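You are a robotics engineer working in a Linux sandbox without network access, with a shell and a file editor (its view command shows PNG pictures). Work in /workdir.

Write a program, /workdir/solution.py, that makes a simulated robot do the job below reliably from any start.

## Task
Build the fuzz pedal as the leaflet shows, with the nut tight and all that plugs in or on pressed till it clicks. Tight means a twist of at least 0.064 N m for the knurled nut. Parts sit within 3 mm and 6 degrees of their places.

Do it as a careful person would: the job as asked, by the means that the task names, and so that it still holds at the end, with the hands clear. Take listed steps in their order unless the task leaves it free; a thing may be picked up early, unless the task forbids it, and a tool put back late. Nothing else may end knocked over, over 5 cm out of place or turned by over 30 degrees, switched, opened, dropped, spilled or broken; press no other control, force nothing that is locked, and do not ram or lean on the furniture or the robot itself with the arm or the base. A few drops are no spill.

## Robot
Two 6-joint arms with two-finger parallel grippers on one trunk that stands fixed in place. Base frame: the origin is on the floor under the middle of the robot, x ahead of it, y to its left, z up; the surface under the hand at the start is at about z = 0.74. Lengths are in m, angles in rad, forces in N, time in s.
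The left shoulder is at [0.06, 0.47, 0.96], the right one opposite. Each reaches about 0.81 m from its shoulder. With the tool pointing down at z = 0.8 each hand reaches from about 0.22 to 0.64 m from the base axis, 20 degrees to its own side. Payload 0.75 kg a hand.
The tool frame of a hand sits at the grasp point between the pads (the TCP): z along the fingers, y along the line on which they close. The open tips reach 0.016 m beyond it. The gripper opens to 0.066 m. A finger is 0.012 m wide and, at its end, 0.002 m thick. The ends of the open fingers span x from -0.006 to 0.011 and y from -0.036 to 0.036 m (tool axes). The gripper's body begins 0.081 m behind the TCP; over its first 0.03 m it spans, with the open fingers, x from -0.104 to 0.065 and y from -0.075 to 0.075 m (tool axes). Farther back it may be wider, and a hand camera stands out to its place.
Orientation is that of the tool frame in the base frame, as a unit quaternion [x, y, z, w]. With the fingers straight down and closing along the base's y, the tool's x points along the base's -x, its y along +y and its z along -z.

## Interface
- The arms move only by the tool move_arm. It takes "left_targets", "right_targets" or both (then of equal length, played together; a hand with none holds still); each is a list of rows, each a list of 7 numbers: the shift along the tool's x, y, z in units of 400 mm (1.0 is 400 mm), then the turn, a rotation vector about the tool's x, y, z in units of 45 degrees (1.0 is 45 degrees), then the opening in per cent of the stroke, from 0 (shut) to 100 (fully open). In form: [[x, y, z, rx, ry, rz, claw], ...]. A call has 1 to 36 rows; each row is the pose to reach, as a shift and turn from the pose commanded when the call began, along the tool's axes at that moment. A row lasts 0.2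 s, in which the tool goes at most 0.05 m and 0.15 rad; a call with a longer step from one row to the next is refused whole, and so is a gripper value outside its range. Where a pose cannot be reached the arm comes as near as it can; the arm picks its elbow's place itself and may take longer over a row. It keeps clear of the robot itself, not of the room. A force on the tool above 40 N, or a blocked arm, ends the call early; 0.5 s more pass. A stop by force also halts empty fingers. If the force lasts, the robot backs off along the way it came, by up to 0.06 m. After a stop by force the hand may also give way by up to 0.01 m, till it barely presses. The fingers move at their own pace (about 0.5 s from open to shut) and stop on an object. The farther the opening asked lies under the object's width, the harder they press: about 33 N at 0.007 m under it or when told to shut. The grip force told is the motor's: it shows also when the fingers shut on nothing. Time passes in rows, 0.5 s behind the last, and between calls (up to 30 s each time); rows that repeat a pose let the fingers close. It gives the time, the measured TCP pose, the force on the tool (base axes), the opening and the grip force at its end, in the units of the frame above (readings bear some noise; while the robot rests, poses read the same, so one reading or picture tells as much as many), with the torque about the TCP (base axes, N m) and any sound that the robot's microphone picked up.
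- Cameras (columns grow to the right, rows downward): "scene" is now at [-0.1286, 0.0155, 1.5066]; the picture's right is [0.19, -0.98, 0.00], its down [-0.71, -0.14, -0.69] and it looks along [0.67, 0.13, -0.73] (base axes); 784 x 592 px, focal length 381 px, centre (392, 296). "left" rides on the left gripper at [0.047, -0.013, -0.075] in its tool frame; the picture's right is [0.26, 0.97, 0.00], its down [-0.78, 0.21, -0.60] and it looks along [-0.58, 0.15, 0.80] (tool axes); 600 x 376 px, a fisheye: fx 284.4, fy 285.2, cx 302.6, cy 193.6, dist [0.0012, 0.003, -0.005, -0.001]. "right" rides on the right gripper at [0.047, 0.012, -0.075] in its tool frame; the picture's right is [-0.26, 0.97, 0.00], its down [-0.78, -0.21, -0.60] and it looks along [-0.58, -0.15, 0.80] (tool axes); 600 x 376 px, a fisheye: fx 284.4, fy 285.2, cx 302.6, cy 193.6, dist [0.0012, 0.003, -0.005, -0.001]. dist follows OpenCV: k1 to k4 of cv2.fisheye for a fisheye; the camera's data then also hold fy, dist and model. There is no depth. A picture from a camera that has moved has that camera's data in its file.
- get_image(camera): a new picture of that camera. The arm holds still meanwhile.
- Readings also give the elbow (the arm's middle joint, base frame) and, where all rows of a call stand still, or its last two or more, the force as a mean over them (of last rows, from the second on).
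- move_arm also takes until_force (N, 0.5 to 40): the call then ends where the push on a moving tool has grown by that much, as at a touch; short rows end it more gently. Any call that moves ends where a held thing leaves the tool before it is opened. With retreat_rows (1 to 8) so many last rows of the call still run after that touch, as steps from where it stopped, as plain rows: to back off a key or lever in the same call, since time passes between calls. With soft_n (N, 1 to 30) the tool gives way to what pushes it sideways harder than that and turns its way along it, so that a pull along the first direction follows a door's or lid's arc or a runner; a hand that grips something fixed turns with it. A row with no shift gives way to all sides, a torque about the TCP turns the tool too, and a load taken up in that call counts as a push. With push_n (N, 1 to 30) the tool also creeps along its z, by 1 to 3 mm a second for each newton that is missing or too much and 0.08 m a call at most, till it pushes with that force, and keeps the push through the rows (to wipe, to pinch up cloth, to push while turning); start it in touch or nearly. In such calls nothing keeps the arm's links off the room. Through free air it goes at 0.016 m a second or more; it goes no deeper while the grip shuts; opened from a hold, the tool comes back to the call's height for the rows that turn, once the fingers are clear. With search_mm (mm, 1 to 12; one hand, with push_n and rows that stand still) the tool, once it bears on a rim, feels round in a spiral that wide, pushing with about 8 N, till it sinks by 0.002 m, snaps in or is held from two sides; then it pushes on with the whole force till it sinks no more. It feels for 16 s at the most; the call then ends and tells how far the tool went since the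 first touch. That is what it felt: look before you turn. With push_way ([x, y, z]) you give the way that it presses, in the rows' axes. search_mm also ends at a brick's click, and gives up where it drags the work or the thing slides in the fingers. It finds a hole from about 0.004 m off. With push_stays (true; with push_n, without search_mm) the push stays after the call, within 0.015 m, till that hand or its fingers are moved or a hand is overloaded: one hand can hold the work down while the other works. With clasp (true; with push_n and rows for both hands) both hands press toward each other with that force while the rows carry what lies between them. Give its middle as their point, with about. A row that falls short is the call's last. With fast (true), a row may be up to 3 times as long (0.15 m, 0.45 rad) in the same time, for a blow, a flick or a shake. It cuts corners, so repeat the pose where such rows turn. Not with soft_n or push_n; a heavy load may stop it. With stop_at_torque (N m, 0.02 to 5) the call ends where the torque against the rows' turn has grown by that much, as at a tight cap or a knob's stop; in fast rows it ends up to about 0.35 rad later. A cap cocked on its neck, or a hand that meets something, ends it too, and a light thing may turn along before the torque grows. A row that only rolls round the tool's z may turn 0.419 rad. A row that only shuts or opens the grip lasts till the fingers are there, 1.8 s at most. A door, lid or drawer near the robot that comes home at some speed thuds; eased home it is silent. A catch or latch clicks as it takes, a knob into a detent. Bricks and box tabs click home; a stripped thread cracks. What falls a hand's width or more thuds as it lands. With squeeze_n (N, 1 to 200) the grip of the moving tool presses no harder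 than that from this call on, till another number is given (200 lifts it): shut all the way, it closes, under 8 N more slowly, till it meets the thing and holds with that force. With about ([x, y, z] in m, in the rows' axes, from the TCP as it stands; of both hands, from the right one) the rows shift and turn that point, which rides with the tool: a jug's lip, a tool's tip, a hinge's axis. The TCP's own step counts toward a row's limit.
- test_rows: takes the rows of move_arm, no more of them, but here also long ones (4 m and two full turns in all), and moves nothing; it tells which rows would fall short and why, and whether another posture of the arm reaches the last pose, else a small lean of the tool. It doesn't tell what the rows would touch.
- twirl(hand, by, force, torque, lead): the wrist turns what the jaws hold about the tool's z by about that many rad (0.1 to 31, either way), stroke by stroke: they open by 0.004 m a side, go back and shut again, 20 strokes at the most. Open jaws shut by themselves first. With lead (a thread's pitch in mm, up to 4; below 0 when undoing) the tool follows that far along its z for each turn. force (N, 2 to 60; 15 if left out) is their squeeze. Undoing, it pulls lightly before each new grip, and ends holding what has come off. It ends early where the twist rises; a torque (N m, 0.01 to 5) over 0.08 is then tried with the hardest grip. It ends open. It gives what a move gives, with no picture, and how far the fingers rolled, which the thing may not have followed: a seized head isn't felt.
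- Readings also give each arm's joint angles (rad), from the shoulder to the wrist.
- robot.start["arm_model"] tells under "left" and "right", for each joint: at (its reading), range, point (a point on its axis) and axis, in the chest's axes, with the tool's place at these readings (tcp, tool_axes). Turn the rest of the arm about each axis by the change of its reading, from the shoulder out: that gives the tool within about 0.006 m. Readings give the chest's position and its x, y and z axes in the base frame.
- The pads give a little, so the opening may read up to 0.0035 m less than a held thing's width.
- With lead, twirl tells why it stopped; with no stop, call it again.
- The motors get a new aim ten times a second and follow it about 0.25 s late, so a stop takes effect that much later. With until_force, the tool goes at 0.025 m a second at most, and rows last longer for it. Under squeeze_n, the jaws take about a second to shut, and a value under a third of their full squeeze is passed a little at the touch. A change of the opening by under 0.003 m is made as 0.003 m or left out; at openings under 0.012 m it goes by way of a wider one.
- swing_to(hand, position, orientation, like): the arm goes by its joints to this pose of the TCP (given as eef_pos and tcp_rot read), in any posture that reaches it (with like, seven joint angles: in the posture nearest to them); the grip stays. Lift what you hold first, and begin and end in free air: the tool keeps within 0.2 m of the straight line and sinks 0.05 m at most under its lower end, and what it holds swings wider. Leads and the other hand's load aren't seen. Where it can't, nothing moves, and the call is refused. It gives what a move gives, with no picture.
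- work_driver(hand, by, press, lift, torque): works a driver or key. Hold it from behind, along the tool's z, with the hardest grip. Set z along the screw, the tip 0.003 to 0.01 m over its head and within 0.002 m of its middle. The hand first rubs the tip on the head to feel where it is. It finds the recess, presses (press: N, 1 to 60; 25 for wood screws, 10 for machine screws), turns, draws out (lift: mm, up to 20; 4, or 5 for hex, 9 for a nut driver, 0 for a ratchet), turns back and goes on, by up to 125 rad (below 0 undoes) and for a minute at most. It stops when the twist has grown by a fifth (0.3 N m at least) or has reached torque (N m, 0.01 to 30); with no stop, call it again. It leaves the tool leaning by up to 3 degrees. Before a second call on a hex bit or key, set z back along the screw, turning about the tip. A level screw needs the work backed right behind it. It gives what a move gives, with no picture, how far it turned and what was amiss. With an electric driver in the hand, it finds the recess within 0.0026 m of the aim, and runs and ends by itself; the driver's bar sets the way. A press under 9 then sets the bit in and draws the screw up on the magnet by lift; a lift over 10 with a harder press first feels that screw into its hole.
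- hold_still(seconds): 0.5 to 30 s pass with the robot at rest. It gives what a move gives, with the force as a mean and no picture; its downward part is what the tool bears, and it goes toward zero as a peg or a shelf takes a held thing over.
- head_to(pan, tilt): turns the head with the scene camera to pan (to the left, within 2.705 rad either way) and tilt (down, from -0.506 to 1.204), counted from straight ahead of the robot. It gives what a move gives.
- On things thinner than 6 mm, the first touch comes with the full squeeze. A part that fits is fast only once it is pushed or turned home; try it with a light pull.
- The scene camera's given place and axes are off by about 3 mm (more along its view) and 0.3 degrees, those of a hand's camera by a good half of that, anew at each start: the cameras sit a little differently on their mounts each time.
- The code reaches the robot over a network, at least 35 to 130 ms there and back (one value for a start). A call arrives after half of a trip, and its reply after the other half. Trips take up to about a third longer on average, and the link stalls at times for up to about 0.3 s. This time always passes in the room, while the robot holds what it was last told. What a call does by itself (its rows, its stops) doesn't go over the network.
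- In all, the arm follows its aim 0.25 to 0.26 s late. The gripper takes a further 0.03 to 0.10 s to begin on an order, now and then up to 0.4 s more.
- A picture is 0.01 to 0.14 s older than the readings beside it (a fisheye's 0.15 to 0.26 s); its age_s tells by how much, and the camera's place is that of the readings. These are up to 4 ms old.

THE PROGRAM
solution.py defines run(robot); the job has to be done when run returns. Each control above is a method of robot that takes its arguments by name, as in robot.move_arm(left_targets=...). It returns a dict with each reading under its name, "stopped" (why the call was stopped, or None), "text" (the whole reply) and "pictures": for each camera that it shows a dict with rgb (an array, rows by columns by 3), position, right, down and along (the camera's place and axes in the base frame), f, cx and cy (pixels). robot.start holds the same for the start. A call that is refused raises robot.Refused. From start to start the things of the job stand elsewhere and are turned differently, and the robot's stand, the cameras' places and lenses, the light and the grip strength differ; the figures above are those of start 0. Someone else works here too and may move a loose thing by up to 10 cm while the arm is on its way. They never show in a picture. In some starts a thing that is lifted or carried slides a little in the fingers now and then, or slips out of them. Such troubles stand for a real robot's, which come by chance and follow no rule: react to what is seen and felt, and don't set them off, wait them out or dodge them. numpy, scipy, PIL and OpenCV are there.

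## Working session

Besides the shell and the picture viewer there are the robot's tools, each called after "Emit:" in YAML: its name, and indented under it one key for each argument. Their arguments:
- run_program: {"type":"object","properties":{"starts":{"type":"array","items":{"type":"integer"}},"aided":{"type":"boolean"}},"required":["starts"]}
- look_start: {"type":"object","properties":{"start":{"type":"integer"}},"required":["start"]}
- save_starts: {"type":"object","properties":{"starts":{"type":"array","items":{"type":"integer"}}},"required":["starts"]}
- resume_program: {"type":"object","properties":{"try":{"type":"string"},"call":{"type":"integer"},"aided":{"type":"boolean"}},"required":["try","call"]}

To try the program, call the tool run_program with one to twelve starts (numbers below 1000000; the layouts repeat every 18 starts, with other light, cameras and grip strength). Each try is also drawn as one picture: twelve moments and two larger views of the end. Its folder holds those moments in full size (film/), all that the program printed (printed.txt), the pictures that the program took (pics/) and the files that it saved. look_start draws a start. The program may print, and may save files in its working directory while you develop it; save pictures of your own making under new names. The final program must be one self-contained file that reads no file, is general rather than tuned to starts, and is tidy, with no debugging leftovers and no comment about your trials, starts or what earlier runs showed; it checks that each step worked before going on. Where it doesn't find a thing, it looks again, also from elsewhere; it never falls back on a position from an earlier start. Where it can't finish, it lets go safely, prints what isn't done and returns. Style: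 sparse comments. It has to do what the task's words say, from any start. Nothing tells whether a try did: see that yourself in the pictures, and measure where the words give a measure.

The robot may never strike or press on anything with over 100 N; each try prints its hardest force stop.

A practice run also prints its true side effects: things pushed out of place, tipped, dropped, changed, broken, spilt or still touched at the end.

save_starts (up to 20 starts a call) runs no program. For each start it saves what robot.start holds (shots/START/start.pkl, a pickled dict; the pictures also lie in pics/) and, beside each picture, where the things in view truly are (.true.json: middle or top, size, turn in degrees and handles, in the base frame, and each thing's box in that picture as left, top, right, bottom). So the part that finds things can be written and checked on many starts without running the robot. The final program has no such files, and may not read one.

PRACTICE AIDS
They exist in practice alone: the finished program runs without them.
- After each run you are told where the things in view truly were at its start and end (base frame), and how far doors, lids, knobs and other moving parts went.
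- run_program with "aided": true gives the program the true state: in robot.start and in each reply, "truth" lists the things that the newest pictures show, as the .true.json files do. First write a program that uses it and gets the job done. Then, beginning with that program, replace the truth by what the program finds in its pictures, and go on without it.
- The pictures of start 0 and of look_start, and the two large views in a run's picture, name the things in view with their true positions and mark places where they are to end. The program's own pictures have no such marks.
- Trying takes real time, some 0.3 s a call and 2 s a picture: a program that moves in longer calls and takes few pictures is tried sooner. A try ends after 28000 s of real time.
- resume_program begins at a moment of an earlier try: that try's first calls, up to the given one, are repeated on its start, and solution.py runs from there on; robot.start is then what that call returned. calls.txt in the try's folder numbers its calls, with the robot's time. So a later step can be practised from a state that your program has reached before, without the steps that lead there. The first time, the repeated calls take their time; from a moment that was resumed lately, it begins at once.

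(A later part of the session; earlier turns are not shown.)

```bash
cd /workdir && cat src/d_vision.py src/e_fit.py
```

```text
# ---------------------------------------------------------------- pictures and model fitting

def tint(rgb):
    """Two log colour ratios and the log brightness."""
    c = np.log(np.maximum(rgb, 0) + 8.0)
    return np.stack([c[..., 0] - c[..., 1], (c[..., 0] + c[..., 1]) / 2 - c[..., 2], c.mean(-1)], -1)


TINTS = tint(np.array(list(PALETTE.values()), float))
BARE, FINGER_COLOUR, BLACK, WHITE = (COLOURS.index(c) for c in ("table", "finger", "black", "white"))


def agreement(look, colour):
    """How well (-1 to 1) pixels of View.look go with a colour of the palette."""
    a, b, level = look[..., 0], look[..., 1], look[..., 2]
    name, (ta, tb, _) = COLOURS[colour], TINTS[colour]
    vivid = ramp(np.hypot(a, b), *((0.5, 0.8) if name == "orange" else (0.13, 0.33)))
    if name == "gap":
        return np.full_like(a, 0.4)
    if hypot(ta, tb) > 0.4:
        return 2 * vivid * np.exp(-(wrap(np.arctan2(b, a) - atan2(tb, ta)) / (17 * DEG)) ** 2) - 1
    if name == "hole":
        return 2 * ramp(-level, 0, 0.6) - 1
    if name == "black":
        return 2 * ramp(-level, 0.1, 0.55) * (1 - vivid) - 1
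    if name in ("white", "cream"):
        return 1.5 * ramp(level, -0.05, 0.25) * (1 - ramp(np.hypot(a, b), 0.3, 0.5)) - 0.5
    if name == "steel":
        return (1.6 * ramp(look[..., 3], 0.03, 0.12) - 0.6) * (1 - vivid) - 0.3 * vivid
    return 0.4 - 1.4 * vivid


class View(Placed):
    """A picture with its camera's pose T; riders are bodies given in the camera's frame."""

    def __init__(self, picture, balance=(1.0, 1.0, 1.0)):
        axes = np.array([picture[k] for k in ("right", "down", "along")], float).T
        self.T = pose(picture["position"], Rotation.from_matrix(axes).as_matrix())
        self.focal = np.array([picture["f"], picture.get("fy", picture["f"])])
        self.middle = np.array([picture["cx"], picture["cy"]]) - 0.5
        self.dist = picture.get("dist")
        self.picture, self.raw, self.balance = picture, picture["rgb"], np.float32(balance)
        self.size = np.array(self.raw.shape[1::-1])
        self.riders, self.others = [], []

    def bend(self, theta):
        k = self.dist
        return 1 + theta ** 2 * (k[0] + theta ** 2 * (k[1] + theta ** 2 * (k[2] + theta ** 2 * k[3])))

    def project(self, points):
        x = (np.asarray(points) - self.T[:3, 3]) @ self.T[:3, :3]
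        if self.dist is None:
            return self.middle + self.focal * x[..., :2] / np.maximum(x[..., 2:], 1e-3)
        r = np.hypot(x[..., 0], x[..., 1])[..., None] + 1e-12
        theta = np.minimum(np.arctan2(r, x[..., 2:]), 1.6)
        return self.middle + self.focal * x[..., :2] / r * theta * self.bend(theta)

    def rays(self, uv):
        x = (np.asarray(uv, float) - self.middle) / self.focal
        if self.dist is None:
            return unit(np.concatenate([x, np.ones_like(x[..., :1])], -1)) @ self.T[:3, :3].T
        r = theta = np.hypot(x[..., 0], x[..., 1])[..., None] + 1e-12
        for _ in range(3):
            theta = r / self.bend(theta)
        return np.concatenate([x / r * np.sin(theta), np.cos(theta)], -1) @ self.T[:3, :3].T

    def on_level(self, uv, z):
        rays = self.rays(uv)
        return self.T[:3, 3] + rays * (z - self.T[2, 3]) / np.minimum(rays[..., 2:], -1e-3)

    def inside(self, uv, margin=3):
        ok = ((uv > margin) & (uv < self.size - 1 - margin)).all(-1)
        return ok if self.dist is None else ok & (np.linalg.norm(uv - self.middle, axis=-1) < 0.97 * self.focal[0] - margin)

    def sample(self, uv):
        uv = np.float32(uv)
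        x0, y0 = np.clip(uv.reshape(-1, 2).min(0) - 3, 0, self.size - 4).astype(int)
        x1, y1 = np.maximum(uv.reshape(-1, 2).max(0) + 4, [x0 + 4, y0 + 4]).astype(int)
        return cv2.remap(np.float32(self.raw[y0:y1, x0:x1]), uv[..., 0] - np.float32(x0), uv[..., 1] - np.float32(y0),
                         cv2.INTER_CUBIC, borderMode=cv2.BORDER_REPLICATE) * self.balance

    def blockers(self):
        return [b.at(self.T @ b.T) for b in self.riders] + self.others

    @cached_property
    def clear(self):
        """The pixels that show neither the lens's rim nor the fingers."""
        uv = np.stack(np.meshgrid(np.arange(1.5, self.size[0], 4), np.arange(1.5, self.size[1], 4)), -1)
        free = cast(self.riders, np.zeros(3), self.rays(uv.reshape(-1, 2)) @ self.T[:3, :3])[1] < 0
        free = cv2.erode(np.uint8(free.reshape(uv.shape[:2]) & self.inside(uv, 0)), np.ones((3, 3), np.uint8))
        return cv2.resize(free, tuple(self.size), interpolation=cv2.INTER_NEAREST) > 0

    @cached_property
    def look(self):
        """Per pixel: two colour ratios, brightness against the table nearby, and roughness."""
        look = tint(cv2.GaussianBlur(np.float32(self.raw), (0, 0), 0.6) * self.balance)
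        level = look[::4, ::4, 2]
        grey = np.float32(self.clear[::4, ::4] & (np.hypot(look[::4, ::4, 0], look[::4, ::4, 1]) < 0.2))
        weight, spread = grey, 0.022 * self.focal[0] / max(self.T[2, 3] - TABLE, 0.12) / 4
        for _ in range(3):
            table = (cv2.GaussianBlur(level * weight, (0, 0), spread) + 5e-3) / (cv2.GaussianBlur(weight, (0, 0), spread) + 1e-3)
            weight = grey / (1 + ((level - table) / 0.15) ** 4)
        level = look[..., 2].copy()
        look[..., 2] -= cv2.resize(table, tuple(self.size))
        return np.dstack([look, cv2.GaussianBlur(np.abs(level - cv2.GaussianBlur(level, (0, 0), 2)), (0, 0), 0.8)])

    def colours_at(self, bodies, uv):
        """Depth, body index, prism index and colour index that the models predict at these pixels."""
        bodies = list(bodies) + self.blockers()
        depth, which, prism = cast(bodies, self.T[:3, 3], self.rays(uv))
        colour = np.full(len(uv), BARE)
        for i in np.unique(which[which >= 0]):
            colour[which == i] = bodies[i].model.colours[prism[which == i]]
        return depth, which, prism, colour


class Outline:
    """Points on the edges of a body that a view can see, with the colours expected on either side."""

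    def __init__(self, view, body, scene, spacing=2.5):
        self.view, self.body, model = view, body, body.model
        eye = apply(inv(body.T), view.T[:3, 3])
        facing = np.einsum("efj,ej->ef", model.normals, eye - model.points[model.edges[:, 0]]) > 0
        sharp = (model.normals[:, 0] * model.normals[:, 1]).sum(1) < 0.7
        crease = facing.all(1) & sharp & model.creases[model.owner]
        edge = np.nonzero((facing[:, 0] != facing[:, 1]) | crease)[0]
        ends = view.project(apply(body.T, model.points))[model.edges[edge]]
        length = np.minimum(np.linalg.norm(ends[:, 1] - ends[:, 0], axis=1), 500) + 1e-9
        total = np.cumsum(length)
        along = np.arange(spacing / 2, total[-1], spacing)
        k = np.searchsorted(total, along)
        edge, share = edge[k], 1 - (total[k] - along) / length[k]
        a, b = model.points[model.edges[edge]].transpose(1, 0, 2)
        points = a + (b - a) * share[:, None]
        world = apply(body.T, points)
        uv = view.project(world)
        outward = model.normals[edge].sum(1)
        grazing = unit(np.where(crease[edge, None], outward, np.cross(b - a, points - eye)))
        grazing *= np.sign((grazing * outward).sum(1))[:, None]
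        rounded = points + (model.rounding[model.owner] * sharp)[edge, None] * (grazing - outward)
        normal = unit(view.project(apply(body.T, points + (b - a) * 0.01)) - uv)[:, ::-1] * [1, -1]
        inward = view.project(apply(body.T, points + (model.centres[model.owner[edge]] - points) * 0.01)) - uv
        normal *= -np.sign((normal * inward).sum(1))[:, None]
        keep = np.nonzero(view.inside(uv))[0]
        edge, share, points, world, uv, normal = (v[keep] for v in (edge, share, rounded, world, uv, normal))
        n = len(uv)
        scene = [body] + [s for s in scene if s.name != body.name]
        depth, which, prism, colour = view.colours_at(scene, np.vstack([uv - 0.4 * normal, uv + 0.9 * normal]))
        range_ = np.linalg.norm(world - view.T[:3, 3], axis=1)
        crease = crease[edge]
        keep = (which[:n] == 0) & (prism[:n] == model.owner[edge]) & (colour[n:] != FINGER_COLOUR)
        keep &= (crease | (colour[:n] != colour[n:])) & ((depth[n:] > range_ * 0.985) | (which[n:] == 0))
        keep &= model.trust[model.owner[edge]] > 0
        self.edge, self.share, self.points, self.normal = (v[keep] for v in (edge, share, points, normal))
        self.uv = view.project(apply(body.T, self.points))
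        self.inner, self.outer = colour[:n][keep], colour[n:][keep]
        self.trust = model.trust[model.owner[self.edge]] * np.where(crease[keep], 0.5, 1.0)

    def responses(self, reach, shift=0.0):
        """Offsets along the normals, the gradient there, and how well it fits the expected change of colour."""
        t = np.arange(-reach - 1.5, reach + 1.6, 0.5)
        line = (self.uv + shift)[:, None] + t[:, None] * self.normal[:, None]
        side = self.normal[:, None, ::-1] * [0.8, -0.8]
        rgb = self.view.sample(np.vstack([line - side, line, line + side])).reshape(3, *line.shape[:2], 3).mean(0)
        gradient = np.linalg.norm(rgb[:, 4:-2] - rgb[:, 2:-4], axis=-1)
        level = rgb.mean(-1)
        strength = gradient / (20 + (level[:, 6:] + level[:, :-6]) / 2)
        look = tint(rgb) * [1, 1, 0.3]
        change = look[:, :-6] - look[:, 6:]
        expected = (TINTS[self.inner] - TINTS[self.outer]) * [1, 1, 0.3]
        agree = np.einsum("ntc,nc->nt", change, unit(expected)) / (np.linalg.norm(change, axis=-1) + 0.03)
        coloured = np.linalg.norm(expected[:, :2], axis=1) > 0.3
        dark = (self.inner == BLACK) != (self.outer == BLACK)
        floor = np.where(coloured, 0.0, np.where(dark, 0.3, 0.8))[:, None]
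        return t[3:-3], gradient, np.clip(1.4 * agree, floor, 1) * strength ** 2 / (strength ** 2 + 0.1 ** 2)

    def match(self, reach):
        """For each point the offset of the picture's edge, and the match's quality."""
        t, gradient, score = self.responses(reach + 0.5)
        peak = (gradient[:, 1:-1] >= gradient[:, :-2]) & (gradient[:, 1:-1] > gradient[:, 2:])
        merit = peak * score[:, 1:-1] * np.exp(-(t[1:-1] / reach) ** 2) * gradient[:, 1:-1] ** 0.5
        i, k = np.arange(len(merit)), merit.argmax(1) + 1
        a, b, c = gradient[i, k - 1], gradient[i, k], gradient[i, k + 1]
        self.miss = t[k] + np.clip(0.25 * (a - c) / np.minimum(a - 2 * b + c, -1e-6), -0.25, 0.25)
        self.quality = score[i, k] * (merit.max(1) > 0)

    def support(self):
        """The share of the outline that the picture confirms."""
        return (self.trust * self.quality * np.exp(-(self.miss / 0.9) ** 2)).sum() / (self.trust.sum() + 1e-9)

    def slopes(self):
        """World points, and how far each edge point moves along its normal per metre in the world."""
        world = apply(self.body.T, self.points)
        uv = self.view.project(world)
        moved = self.view.project(world[:, None] + np.eye(3) * 1e-5) - uv[:, None]
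        return world, np.einsum("nkc,nc->nk", moved, self.normal) / 1e-5, ((uv - self.uv) * self.normal).sum(1)


class Fit:
    """Moves bodies and cameras until the models' edges lie on the pictures' edges."""

    def __init__(self, scene=()):
        self.scene, self.nodes, self.priors, self.pairs, self.outlines = list(scene), [], [], [], []

    def free(self, node, shift, turn, parent=None, mean=None, axes=np.eye(3)):
        """Lets node move about mean (its pose in parent), with spreads in mm and degrees along axes."""
        if node not in self.nodes:
            self.nodes.append(node)
        if mean is None:
            mean = node.T if parent is None else inv(parent.T) @ node.T
        spread = np.r_[np.ones(3) * shift * MM, np.ones(3) * turn * DEG]
        self.priors.append((node, parent, mean, np.kron(np.eye(2), axes.T) / spread[:, None]))
        return self

    def see(self, views, bodies):
        self.pairs += itertools.product(views, bodies)
        return self

    def trace(self, reach):
        bodies = list({b.name: b for b in self.scene + [b for _, b in self.pairs]}.values())
        self.outlines = [Outline(view, body, bodies) for view, body in self.pairs]
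        self.outlines = [o for o in self.outlines if len(o.uv) >= 6]
        for outline in self.outlines:
            outline.match(reach)

    def columns(self, node):
        return slice(6 * self.nodes.index(node), 6 * self.nodes.index(node) + 6)

    def edge_rows(self, outline, scale):
        world, slope, moved = outline.slopes()
        nodes = [node for node in (outline.body, outline.view) if node in self.nodes]
        J = np.hstack([np.c_[slope, np.cross(world - node.T[:3, 3], slope)] * (1 if node is outline.body else -1)
                       for node in nodes])
        miss = outline.miss - moved
        weight = outline.trust * outline.quality / (1 + (miss / scale) ** 2) ** 2
        weight /= 0.45 ** 2 * (1 + weight.sum() / 200)
        return np.r_[tuple(self.columns(node) for node in nodes)], J, miss, weight

    def prior_rows(self, node, parent, mean, root):
        base = np.eye(4) if parent is None else parent.T
        turn = base[:3, :3].T
        J = np.zeros((6, 6 * len(self.nodes)))
        J[:, self.columns(node)] = np.kron(np.eye(2), turn)
        if parent in self.nodes:
            block = -np.kron(np.eye(2), turn)
            block[:3, 3:] = turn @ np.cross(np.eye(3), node.T[:3, 3] - base[:3, 3])
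            J[:, self.columns(parent)] = block
        return root @ J, -root @ offset(inv(base) @ node.T, mean)

    def normal_equations(self, scale):
        H, g = np.zeros((6 * len(self.nodes),) * 2), np.zeros(6 * len(self.nodes))
        for prior in self.priors:
            J, miss = self.prior_rows(*prior)
            H, g = H + J.T @ J, g + J.T @ miss
        for outline in self.outlines:
            k, J, miss, weight = self.edge_rows(outline, scale)
            # Blur swells or shrinks a whole outline alike; that must not pass for a change of distance.
            swell, total = J.T @ weight, weight.sum() + 1 / 0.15 ** 2
            H[np.ix_(k, k)] += (J.T * weight) @ J - np.outer(swell, swell) / total
            g[k] += J.T @ (weight * miss) - swell * (weight @ miss) / total
        return H, g

    def step(self, scale):
        self.information, g = self.normal_equations(scale)
        step = np.linalg.solve(self.information, g)
        for node in self.nodes:
            node.shift(step[self.columns(node)])

    def solve(self, reaches=(4, 2.5, 1.5, 1.5)):
        for reach in reaches:
            self.trace(reach)
            for scale in (1.0, 0.7, 0.55):
                self.step(scale * reach)
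        self.trace(1.5)
        return self

    def support(self, body=None, view=None):
        chosen = [o for o in self.outlines if body in (None, o.body) and view in (None, o.view)]
        return sum(o.support() * o.trust.sum() for o in chosen) / (sum(o.trust.sum() for o in chosen) + 4)


def best_shift(outlines, reach):
    """The shift in the picture, in pixels, that lays these outlines of one view best on its edges."""
    steps = np.arange(-reach, reach + 0.1)
    shifts = np.stack(np.meshgrid(steps, steps), -1).reshape(-1, 2)
    total, count = np.zeros(len(shifts)), 1e-9
    for outline in outlines:
        t, _, score = outline.responses(1.5 * reach)
        k = np.rint((outline.normal @ shifts.T - t[0]) * 2).astype(int)
        total += outline.trust @ np.take_along_axis(score, k, 1)
        count += outline.trust.sum()
    total = total / count - 0.1 * (shifts ** 2).sum(1) / reach ** 2
    return shifts[total.argmax()]
```

```bash
cd /workdir && cat src/f_arm.py src/g_find.py
```

```text
# ---------------------------------------------------------------- arms

UPPER_ARM, UPPER_ARM_BEND, FOREARM, HAND_LENGTH = hypot(0.05955, 0.3), atan2(0.05955, 0.3), 0.3, 0.1997
WRIST_TO_TOOL = np.array([[0, 0, 1.0], [0, 1, 0], [-1, 0, 0]])
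JOINT_LOW = np.array([-3.0, -1.7, 0.42, -2.2, 0.2, -2.95])
JOINT_HIGH = np.array([3.0, 1.17, 2.9, 2.2, 2.1, 2.95])
DOWN = np.diag([-1.0, 1, -1])
STROKE = 0.066
STIFFNESS = np.array([43, 265, 227, 26, 90, 10])


class Trouble(Exception):
    """Something did not go as planned."""


class Stuck(Exception):
    """The job cannot go on."""


class Linkage:
    """An arm's kinematics, and what is known of the errors in its readings."""

    def __init__(self, hand, mount):
        self.hand, self.side = hand, 1 if hand == "right" else -1
        self.shoulder = np.array([0.06, -0.47 * self.side, 0.96])
        self.mount, self.offsets, self.balance = mount, np.zeros(6), np.ones(3)

    def shift(self, step):
        self.offsets = self.offsets + step

    def forward(self, q):
        R = rot_z(self.side * q[0]) @ rot_y(q[1])
        p = self.shoulder + R @ [0.05955, 0, 0.3]
        R = R @ rot_y(q[2] - pi / 2)
        p = p + R[:, 0] * FOREARM
        R = R @ rot_x(self.side * q[3]) @ rot_y(q[4]) @ rot_x(self.side * q[5])
        return pose(p + R[:, 0] * HAND_LENGTH, R @ WRIST_TO_TOOL)

    def joints(self, T):
        """The joint angles for a tool pose, or for each of a list of them."""
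        T = np.asarray(T)
        x, y, z = (T[..., :3, 3] - T[..., :3, 2] * HAND_LENGTH - self.shoulder).T
        span = np.clip(np.sqrt(x * x + y * y + z * z), 0.05, UPPER_ARM + FOREARM - 1e-6)
        lift = np.arctan2(np.hypot(x, y), z) - np.arccos((UPPER_ARM ** 2 + span ** 2 - FOREARM ** 2) / (2 * UPPER_ARM * span))
        bend = np.arccos((span ** 2 - UPPER_ARM ** 2 - FOREARM ** 2) / (2 * UPPER_ARM * FOREARM))
        turn = np.arctan2(y, x)
        forearm = Rotation.from_euler("ZY", np.array([turn, lift + bend - pi / 2]).T)
        W = (forearm.inv().as_matrix() @ T[..., :3, :3] @ WRIST_TO_TOOL.T).T
        return np.array([self.side * turn, lift - UPPER_ARM_BEND, bend + UPPER_ARM_BEND,
                         self.side * np.arctan2(W[0, 1], -W[0, 2]), np.arctan2(np.hypot(W[0, 1], W[0, 2]), W[0, 0]),
                         self.side * np.arctan2(W[1, 0], W[2, 0])]).T

    def leeway(self, T):
        """How far the joints are from their limits at a pose; below zero it is out of reach."""
        q = self.joints(T) - self.offsets
        return np.minimum(q - JOINT_LOW, JOINT_HIGH - q).min(-1)

    def jacobian(self, q, rider=np.eye(4)):
        T = self.forward(q) @ rider
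        return np.array([offset(self.forward(q + d * 1e-6) @ rider, T) * 1e6 for d in np.eye(6)]).T

    def camera(self, read):
        return self.forward(read + self.offsets) @ self.mount

    def view(self, picture, read, gap):
        view = View(picture, self.balance)
        view.arm, view.read, view.gap = self, read, gap
        self.refresh(view)
        return view

    def refresh(self, view):
        view.T, view.balance = self.camera(view.read), np.float32(self.balance)
        view.riders = [finger.at(inv(self.mount) @ finger.T) for finger in fingers(view.gap)]


def hull_points():
    def rings(low, high, shares, across):
        u, v = np.meshgrid(np.linspace(0, 1, across[0]), np.linspace(0, 1, across[1]))
        mix = np.stack([(1 - u) * (1 - v), u * (1 - v), u * v, (1 - u) * v], -1).reshape(-1, 4)
        return np.vstack([mix @ (low + (high - low) * share) for share in shares])

    blade = rings(*np.split(FINGERS[1].prisms[0].points, 2), np.linspace(0, 1, 14) ** 1.5, (5, 2))
    carrier = rings(*np.split(box(3, 17, -50, -81, 52, 22, "finger").points, 2), (0, 1), (5, 2))
    face = grid(np.linspace(-104, 65, 12), np.linspace(-75, 75, 11), [-81]) * MM
    face = face[np.abs(face[:, 1]) < np.interp(face[:, 0], [-0.104, -0.042, 0.037, 0.065], [0.036, 0.076, 0.076, 0.046])]
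    rim = face[ConvexHull(face[:, :2]).vertices]
    wrist = [rot_z(a * DEG) @ [0.055, 0, z] for a in range(0, 360, 45) for z in (-0.14, -0.17, -0.2)]
    return np.vstack([blade, carrier]), face, np.vstack([rim, rim - [0, 0, 0.03], wrist, [[-0.11, 0, -0.13]]])


FINGER_HULL, PALM_HULL, WRIST_HULL = hull_points()


def hull(gap):
    """Points on the outside of a hand, in its tool frame."""
    return np.vstack([(FINGER_HULL + [0, gap / 2, 0]) * [1, s, 1] for s in (-1, 1)] + [PALM_HULL, WRIST_HULL])


class Arm(Linkage):
    """Drives one arm, leaning against each joint's friction and learning how far it droops."""

    def __init__(self, robot, hand, readings, sounds):
        self.robot, self.hand, self.readings, self.sounds = robot, hand, readings, sounds
        super().__init__(hand, inv(self.reported) @ View(readings["pictures"][hand]).T)
        self.aim, self.aim_known = self.read, False
        self.droop, self.lean = np.zeros(6), np.zeros(6)
        self.opening, self.load = STROKE, None

    def reading(self, name):
        return np.array(self.readings[f"{self.hand}_{name}"], float)

    @property
    def reported(self):
        return pose(self.reading("eef_pos"), Rotation.from_quat(self.reading("tcp_rot")).as_matrix())

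    @property
    def read(self):
        return self.joints(self.reported)

    @property
    def tool(self):
        return self.forward(self.read + self.offsets)

    @property
    def gap(self):
        return float(self.reading("finger_gap"))

    def call(self, name, **arguments):
        try:
            reply = getattr(self.robot, name)(**arguments)
        except self.robot.Refused as refusal:
            raise Trouble(f"{name} was refused ({refusal})") from refusal
        self.readings.update(reply)
        self.sounds += re.findall(r"\w+", " ".join(re.findall(r"heard:(.*)", reply["text"])))
        return reply

    def send(self, aims, **options):
        """Plays joint aims as rows."""
        rows, aims = [], np.clip(aims, JOINT_LOW - 0.1, JOINT_HIGH + 0.045)
        for before, after in zip([self.aim, *aims], aims):
            step = offset(self.forward(after), self.forward(before))
            count = int(max(np.linalg.norm(step[:3]) / 0.046, np.linalg.norm(step[3:]) / 0.14)) + 1
            rows += list(np.linspace(before, after, count + 1)[1:])
        for part in np.array_split(np.array(rows), (len(rows) + 35) // 36):
            start = inv(self.forward(self.aim))
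            steps = [offset(start @ self.forward(aim), np.eye(4)) / np.repeat([0.4, pi / 4], 3) for aim in part]
            targets = [[*step.tolist(), 100 * self.opening / STROKE] for step in steps]
            reply = self.call("move_arm", **{f"{self.hand}_targets": targets}, **options)
            self.aim = part[-1]
            if reply["stopped"] or "out of reach" in reply["text"]:
                self.aim, self.aim_known = self.read, False
                raise Trouble(reply["stopped"] or "a pose was out of reach")

    def aim_for(self, q, step):
        self.lean = np.clip(self.lean + step / 0.001, -1, 1)
        return q - self.offsets + self.droop + self.lean * np.array([5.3, 8.5 + 8.5 * abs(q[1]), 7.5, 3, 2, 4.5]) * 1e-3

    def paced(self, path, stride):
        """Rows along a path of joint angles that start and end gently."""
        poses = [self.forward(q) for q in path]
        steps = np.array([offset(a, b) for a, b in zip(poses[1:], poses)])
        costs = np.maximum(np.linalg.norm(steps[:, :3], axis=1) / stride, np.linalg.norm(steps[:, 3:], axis=1) / 0.12)
        costs = np.r_[0, np.cumsum(costs + 1e-9)]
        count = int(costs[-1] + 1.7)
        marks = np.minimum((np.arange(count) + 0.5) / max(count - 1, 0.5), 1) * costs[-1]
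        return list(np.array([np.interp(marks, costs, joint) for joint in np.transpose(path)]).T)

    def straight(self, start, end):
        return self.joints([nudge(start, offset(end, start) * share) for share in np.linspace(0, 1, 9)])

    def follow(self, rows, learn=0.8):
        aims = [self.aim_for(q, q - before) for before, q in zip([self.read + self.offsets] + rows, rows)]
        self.send(aims + aims[-1:])
        miss = (rows[-1] - self.offsets - self.read) * (np.abs(self.lean) > 0.9)
        self.droop = np.clip(self.droop + learn * miss * [1, 1, 1, 0.75, 0.6, 0.75], -0.05, 0.05)

    def line(self, T, stride=0.025, learn=0.8):
        self.follow(self.paced(self.straight(self.tool, T), stride), learn)

    def descend(self, T, heights):
        """Comes down over T in small steps, each of which trims the last one's miss; gives the miss sideways."""
        for height in heights:
            self.line(raised(T, height), 0.004, 0.4)
        return np.linalg.norm(self.miss(T)[:2])

    def anchor(self):
        """Makes the robot's command equal to the aim again."""
        T = self.forward(self.aim)
        with suppress(Trouble):
            self.call("swing_to", hand=self.hand, position=T[:3, 3].tolist(),
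                      orientation=Rotation.from_matrix(T[:3, :3]).as_quat().tolist(), like=self.reading("joint angles").tolist())
            self.aim_known = True

    def feel(self):
        """Feels round in a small spiral for the hole that the load has missed."""
        self.call("move_arm", **{f"{self.hand}_targets": [[0] * 7] * 3}, push_n=6, search_mm=2.5,
                  push_way=(-self.tool[2, :3]).tolist())
        self.aim, self.aim_known, self.lean = self.read + self.droop, False, np.zeros(6)
        self.anchor()

    def miss(self, T):
        """From the fingertips to where they would be at T."""
        return apply(T, FINGERTIP) - apply(self.tool, FINGERTIP)

    def press(self, force):
        """Aims the joints so that the fingertips push straight down from where they are."""
        q = self.read + self.offsets
        give = -force * self.jacobian(q, pose(FINGERTIP))[2] / STIFFNESS
        self.lean = np.zeros(6)
        aim = self.aim_for(q, give * [0, 1, 1, 0, 0, 0]) + give
        self.send([*np.linspace(self.aim, aim, 5)[1:], aim])

    def relax(self):
        """Stops pushing, where the hand is."""
        self.lean = np.zeros(6)
        self.send([self.read + self.droop] * 2)

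    def grip(self, opening):
        self.opening = min(opening, STROKE)
        self.send([self.aim] * 2)

    def roll(self, angle, pivot):
        """Turns clockwise about a point of the tool, by the wrist alone; gives the twist that this takes."""
        start, aims = self.read + self.offsets, []
        centre = apply(self.forward(start), pivot)
        for share in np.linspace(0, 1, int(abs(angle) / 0.13) + 2)[1:]:
            q = start + np.eye(6)[5] * self.side * angle * share
            q[3:5] += np.linalg.solve(self.jacobian(q, pose(pivot))[:2, 3:5], (centre - apply(self.forward(q), pivot))[:2])
            aims.append(self.aim + q - start)
        self.send(aims + aims[-1:])
        return -self.reading("moment") @ self.tool[:3, 2]

    def look(self):
        return self.view(self.call("get_image", camera=self.hand)["pictures"][self.hand], self.read, self.gap)



# ---------------------------------------------------------------- finding the parts

WORK_AREA = np.array([[0.14, -0.58], [0.78, 0.5]])
FAR = 0.42


def blobs(view, key):
    """Patches of a colour: pixel, place over the table, area in mm2, and whether all of it shows."""
    mask = np.uint8((agreement(view.look, COLOURS.index(key)) > 0) & view.clear)
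    mask = cv2.morphologyEx(mask, cv2.MORPH_CLOSE, np.ones((3, 3), np.uint8))
    _, labels, stats, centres = cv2.connectedComponentsWithStats(mask)
    cut = set(np.unique(labels[cv2.dilate(np.uint8(~view.clear), np.ones((3, 3), np.uint8)) > 0]))
    places = view.on_level(centres, TABLE + 8 * MM)
    ranges = np.linalg.norm(places - view.T[:3, 3], axis=1)
    areas = stats[:, cv2.CC_STAT_AREA] * (ranges / MM / view.focal[0]) ** 2
    wanted = (stats[:, cv2.CC_STAT_AREA] >= 10) & (ranges < FAR) & (places[:, :2] > WORK_AREA[0]).all(1) & (places[:, :2] < WORK_AREA[1]).all(1)
    return [(centres[i], places[i], areas[i], i not in cut) for i in np.nonzero(wanted)[0] if i]


def clusters(points, radius):
    """Index lists of the points that lie together, the fullest first."""
    points, groups = np.array(points).reshape(-1, 3), []
    near = np.linalg.norm(points[:, None] - points, axis=2) < radius
    while near.any():
        groups.append(np.nonzero(near[near.sum(1).argmax()])[0])
        near[groups[-1]] = near[:, groups[-1]] = False
    return groups


def resting(model, R, place):
    """The pose of a model that lies on the table, turned by R, with its main piece over place."""
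    return pose([*(place[:2] - (R @ model.centres[0])[:2]), TABLE - (model.points @ R[2]).min()], R)


class Patch:
    """What a view shows on a level grid round a place, to be compared with a model laid there."""

    def __init__(self, view, model, key, place, reach, scene):
        self.eye, self.key, self.shifts = view.T[:3, 3], COLOURS.index(key), 0
        self.cell = min(model.radius / 14, 2.5 * MM)
        self.margin = int(reach / self.cell)
        half = int(1.15 * (model.radius + min(model.radius, 0.015)) / self.cell) + self.margin
        steps = np.arange(-half, half + 1) * self.cell
        points = place + np.stack(np.meshgrid(steps, steps, [0]), -1)[:, :, 0]
        uv = np.float32(view.project(points))
        rays = unit(points - self.eye)
        others = [body for body in scene + view.others if np.linalg.norm(body.centre - place) < body.model.radius + 2 * half * self.cell]
        self.seen = np.float32((cv2.remap(np.uint8(view.clear), uv, None, cv2.INTER_NEAREST) > 0) &
                               (cast(others, self.eye, rays.reshape(-1, 3))[1] < 0).reshape(uv.shape[:2]))
        inner = slice(self.margin, len(steps) - self.margin)
        self.rays, look = rays[inner, inner], cv2.remap(view.look, uv, None, cv2.INTER_LINEAR)
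        slack = np.ones((3, 3) if model.radius > 0.04 else (1, 1), np.uint8)
        self.agree = {c: cv2.dilate(np.float32(agreement(look, c)), slack) * self.seen for c in {*model.colours, self.key, BARE}}

    def compare(self, body):
        """For each shift of the body: its likeness, and the share of it in sight."""
        depth, prism = body.model.cast(apply(inv(body.T), self.eye), self.rays.reshape(-1, 3) @ body.T[:3, :3])
        colour = np.where(prism < 0, -1, body.model.colours[prism]).reshape(self.rays.shape[:2])
        # Only the top of a white thing is brighter than the table.
        height = np.where(colour == WHITE, depth.reshape(colour.shape) * self.rays[..., 2], -1)
        colour[(colour == WHITE) & (height < height.max() - 0.7 * MM)] = BARE
        shape = np.uint8(colour >= 0)
        ring = np.float32(cv2.dilate(shape, np.ones((7, 7), np.uint8)) - cv2.dilate(shape, np.ones((3, 3), np.uint8)))
        layers = {c: np.float32(colour == c) for c in np.unique(colour[colour >= 0])}
        weights = {c: (layer.sum() + 10) ** -0.5 for c, layer in layers.items()}
        total = sum(weights[c] * layers[c].sum() for c in layers)
        likeness = sum(cv2.matchTemplate(self.agree[c], layers[c] * weights[c], cv2.TM_CCORR) for c in layers) / total
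        likeness -= cv2.matchTemplate(np.maximum(self.agree[self.key], 0), ring, cv2.TM_CCORR) / ring.sum()
        return likeness, cv2.matchTemplate(self.seen, np.float32(shape), cv2.TM_CCORR) / shape.sum()


def best_views(views, place, scene, count, favoured):
    def merit(view):
        uv = view.project(place + np.array([[0, 0, 0], [1, 0, 0], [-1, 0, 0], [0, 1, 0], [0, -1, 0]]) * 0.012)
        uv = uv[view.inside(uv)]
        shown = (view.colours_at(scene, uv)[1] < 0).sum() if len(uv) else 0
        distance = np.linalg.norm(place - view.T[:3, 3])
        return shown ** 2 / distance * (distance < FAR) * (1 if view in favoured else 0.4)

    merits = np.array([merit(view) for view in views])
    return [views[i] for i in np.argsort(-merits)[:count] if merits[i] > 0.3 * merits.max()]


def likeness(views, body, key, scene):
    """How well the colours of the pictures go with a body."""
    place = apply(body.T, body.model.centres[0])
    sums = np.sum([Patch(view, body.model, key, place, 0, scene).compare(body) for view in views], 0).ravel()
    return sums[0] / (sums[1] + 0.1)


def fit_resting(views, body, scene, reaches):
    """Fits a body that lies on a level; gives how well the pictures bear it out."""
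    fit = Fit(scene).free(body, [8, 8, 0.3], [0.5, 0.5, 15]).see(views, [body])
    for view in views[1:]:
        fit.free(view, 0.5, 0.15)
    before = [view.T for view in views]
    fit.solve(reaches)
    for view, T in zip(views, before):
        view.T = T
    return fit.support()


def orient(views, body, scene):
    """Turns a body about its axis till its mark lies where the views show it; gives by what margin."""
    points, measure, count = MARKS[body.name.split()[-1]]
    turns, scores = [body.T @ pose(R=rot_z(2 * pi * k / count)) for k in range(count)], []
    for T in turns:
        values = [[-1e-9]]
        for view in views:
            world = apply(T, points)
            uv = view.project(world)
            depth = view.colours_at([body.at(T)] + scene, uv)[0]
            shown = view.inside(uv) & (depth > np.linalg.norm(world - view.T[:3, 3], axis=1) - 1.5 * MM)
            if shown.any():
                values.append(measure(cv2.remap(view.look, np.float32(uv[None, shown]), None, cv2.INTER_LINEAR)[0]))
        scores.append(np.concatenate(values).mean())
    body.T = turns[np.argmax(scores)]
    return max(scores) - np.median(scores)


def pointer_angle(view, knob):
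    """By how much the pale line on a knob's top is turned from where its pose has it."""
    along, across = np.arange(2, 6.3, 0.25), np.arange(-2, 2.1, 0.2)

    def paleness(angle):
        points = grid(across, along, [16]) @ rot_z(angle).T * MM
        look = cv2.remap(view.look, np.float32(view.project(apply(knob.T, points))[None]), None, cv2.INTER_LINEAR)[0]
        vivid = np.hypot(look[:, 0], look[:, 1]).reshape(len(along), -1)
        return ramp(-vivid / np.percentile(vivid, 75), -0.8, -0.3) + 1e-9

    angle = max(np.arange(-pi, pi, 6 * DEG), key=lambda angle: paleness(angle)[:, np.abs(across) < 0.7].sum())
    weights = paleness(angle)
    return angle - np.clip(np.polyfit(along, weights @ across / weights.sum(1), 1)[0], -0.2, 0.2)


def recognise(views, name, part, place, reach, scene):
    """The best pose of a part within reach of a place, as (score, body)."""
    model, guesses = part.model, []
    for R in part.rests:
        middle = apply(resting(model, R, place), model.centres[0])
        patches = [Patch(view, model, part.key, middle, reach, scene) for view in views]
        cell, margin, odd = patches[0].cell, patches[0].margin, 0.08 * (R is not part.rests[0])
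        turns = part.turns if abs(R[2, 2]) > 0.9 else 1
        count = int(2.6 * model.radius / cell / turns) if turns else 1
        for yaw in np.arange(count) * 2 * pi / (count * (turns or 1)):
            body = Body(name, model, resting(model, rot_z(yaw) @ R, place))
            alike, shown = np.sum([patch.compare(body) for patch in patches], 0)
            score = alike / (shown + 0.3 * len(views))
            row, column = np.unravel_index(score.argmax(), score.shape)
            body.shift(np.array([column - margin, row - margin, 0, 0, 0, 0]) * cell)
            guesses.append((score.max() - odd, odd, body))
    guesses.sort(key=lambda guess: -guess[0])
    pixels = np.clip(1.5 * cell * views[0].focal[0] / np.linalg.norm(place - views[0].T[:3, 3]), 3, 8)
    results = []
    for score, odd, body in guesses:
        if score < max(guesses[0][0] - 0.12, 0) or len(results) == 4:
            break
        if all(np.abs(body.points - other.points).max() > 0.45 * model.radius for _, other in results):
            support = fit_resting(views, body, scene, (pixels, 0.6 * pixels, 1.8))
            results.append(((support + likeness(views, body, part.key, scene)) / 2 - odd, body))
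    return max(results, key=lambda result: result[0], default=(0.0, None))


def find_parts(views, parts, scene):
    """Looks for these parts (name: Part) wherever the views show their colours; gives name: (score, body)."""
    found, scene = {}, list(scene)
    for key in ("orange", "board", "brass", "teal", "purple", "green", "red", "blue", "yellow", "gold", "white", "black"):
        names = [name for name, part in parts.items() if part.key == key]
        if not names:
            continue
        area, large = parts[names[0]].area, parts[names[0]].model.radius > 0.04
        seeds = [(view, place) for view in views for uv, place, size, _ in blobs(view, key)
                 if min(0.2 * area, 300) < size < 2.5 * area and view.colours_at(scene, uv[None])[1][0] < 0]
        results, sure = [], []
        for group in clusters([place for _, place in seeds], 0.06 if large else 0.012)[:4 + 2 * len(names)]:
            place, showing = np.mean([seeds[i][1] for i in group], 0), [seeds[i][0] for i in group]
            chosen = best_views(views, place, scene, 2 if large else 3, showing)
            here = [recognise(chosen, name, part, place, 0.06 if large else 0.01, scene)
                    for name in names for part in dict.fromkeys([parts[name], ON_STAND.get(name)]) if part and chosen]
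            results += [result for result in here if result[1]]
            sure += [body.name for score, body in here if score > 0.6 and score == max(s for s, _ in here)]
            if all(sure.count(name) > (name.startswith("transistor") and len(names) > 1) for name in names):
                break
        for score, body in sorted(results, key=lambda result: -result[0]):
            taken = any(other.distance(body.centre[None])[0] < 4 * MM for other in scene if other.name != f"{body.name} stand")
            if score > 0.28 and body.name not in found and not taken:
                found[body.name] = score, body
                scene.append(body)
    return found


class Spot(Outline):
    """A point seen at a pixel, in the guise of an outline."""

    def __init__(self, view, body, uv):
        self.view, self.body, self.points, self.uv, self.normal = view, body, np.zeros((2, 3)), np.array([uv, uv]), np.eye(2)
        self.miss, self.trust, self.quality = np.zeros(2), np.full(2, 0.3), np.ones(2)


class Calibration(Fit):
    """A fit in which each view is tied to its arm, whose joints read wrong by unknown offsets."""

    def __init__(self, views, scene=()):
        super().__init__(scene)
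        self.views, self.arms = views, list(dict.fromkeys(view.arm for view in views))
        self.nodes = views + self.arms

    def normal_equations(self, scale):
        H, g = super().normal_equations(scale)
        root = 1 / np.repeat([0.6 * MM, 0.003], 3)
        for view in self.views:
            k = np.r_[self.columns(view), self.columns(view.arm)]
            J = np.c_[np.eye(6), -view.arm.jacobian(view.read + view.arm.offsets, view.arm.mount)] * root[:, None]
            H[np.ix_(k, k)] += J.T @ J
            g[k] -= J.T @ (root * offset(view.T, view.arm.camera(view.read)))
        for arm in self.arms:
            k = self.columns(arm)
            H[k, k] += np.eye(6) / 0.03 ** 2
            g[k] -= arm.offsets / 0.03 ** 2
        return H, g


def calibrate_roughly(views):
    """Finds the joint offsets that make the views agree on where the coloured patches are."""
    keys = {"red": 340, "yellow": 340, "blue": 340, "purple": 380, "green": 380, "gold": 150, "teal": 900}
    seen = {key: [(view, uv) for view in views for uv, _, area, whole in blobs(view, key) if whole and 0.5 < area / size < 1.6]
            for key, size in keys.items()}
    for radius, scale in ((0.045, 12), (0.025, 6), (0.012, 3), (0.008, 2)):
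        fit = Calibration(views)
        for sightings in seen.values():
            places = [view.on_level(uv, TABLE + 8 * MM) for view, uv in sightings]
            for group in clusters(places, radius):
                if len(group) > 1:
                    mark = Body("mark", None, pose(np.mean([places[i] for i in group], 0)))
                    fit.free(mark, [50, 50, 1.5], 1)
                    fit.outlines += [Spot(sightings[i][0], mark, sightings[i][1]) for i in group]
        for factor in (2, 1.4, 1, 1):
            fit.step(factor * scale)


def calibrate_finely(views, bodies):
    fit = Calibration(views, bodies)
    for body in bodies:
        fit.free(body, [50, 50, 0.3], [0.3, 0.3, 10])
        fit.see([view for view in views if np.linalg.norm(body.centre - view.T[:3, 3]) < 0.34], [body])
    return fit.solve((3, 2, 1.5))


def find_kit(views):
    """Finds the parts, calibrates the arms on the plainest, then looks anew for the rest."""
    calibrate_roughly(views)
    kit = KIT | ON_STAND
    plain = {name: part for name, part in kit.items() if part.key not in ("white", "black", "gold")}
    found = {name: result for name, result in find_parts(views, plain, []).items() if result[0] > 0.5}
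    calibrate_finely(views, [body for _, body in found.values()])
    rest = {name: part for name, part in kit.items() if name not in found}
    found |= find_parts(views, rest, [body for _, body in found.values()])
    calibrate_finely(views, [body for score, body in found.values() if score > 0.4])
    return found


def balance_colours(views):
    """Sets each camera's gains so that the table comes out mid grey."""
    table = np.stack(np.meshgrid(np.linspace(0.3, 0.6, 15), np.linspace(-0.2, 0.2, 15), [TABLE]), -1).reshape(-1, 3)
    pixels = []
    for view in views:
        uv = view.project(table)
        u, v = uv[view.inside(uv)].astype(int).T
        pixels.append(view.raw[v, u][view.clear[v, u]] + 1.0)
    pixels = np.vstack(pixels)
    level = pixels.mean(1, keepdims=True)
    return PALETTE["table"][0] / (np.median(level) * np.median(pixels / level, 0))


def fit_mount(views):
    """The camera's pose on the hand, from where it sees the fingers in all these views."""
    eye, pair = copy.copy(views[0]), fingers(views[0].gap)
    eye.T, eye.riders = eye.arm.mount, []
    eye.raw = np.sort([view.raw for view in views], axis=0)[len(views) // 2:-2].mean(0)
    fit = Fit().free(eye, 2.5, 0.2)
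    steps = np.arange(-8, 8.1, 0.8) * MM
    shifts = np.stack(np.meshgrid(steps, steps, steps), -1).reshape(-1, 3)
    contrast = 0
    for finger in pair:
        outline = Outline(eye, finger, pair, spacing=6)
        uv = eye.project(apply(finger.T, outline.points) - shifts[:, None])
        contrast += (eye.sample(uv + 3 * outline.normal) - eye.sample(uv - 3 * outline.normal)).mean((1, 2))
    eye.shift(np.r_[shifts[contrast.argmax()], 0, 0, 0])
    for reach in (4, 3, 2, 1.5):
        fit.outlines = [Outline(eye, finger, pair, spacing=1.5) for finger in pair]
        for outline in fit.outlines:
            outline.inner[:] = BLACK
            outline.trust *= np.where(outline.points[:, 2] > -0.015, 1, 0.1)
            outline.match(reach)
        for scale in (1.0, 0.7):
            fit.step(scale * reach)
    return eye.T
```

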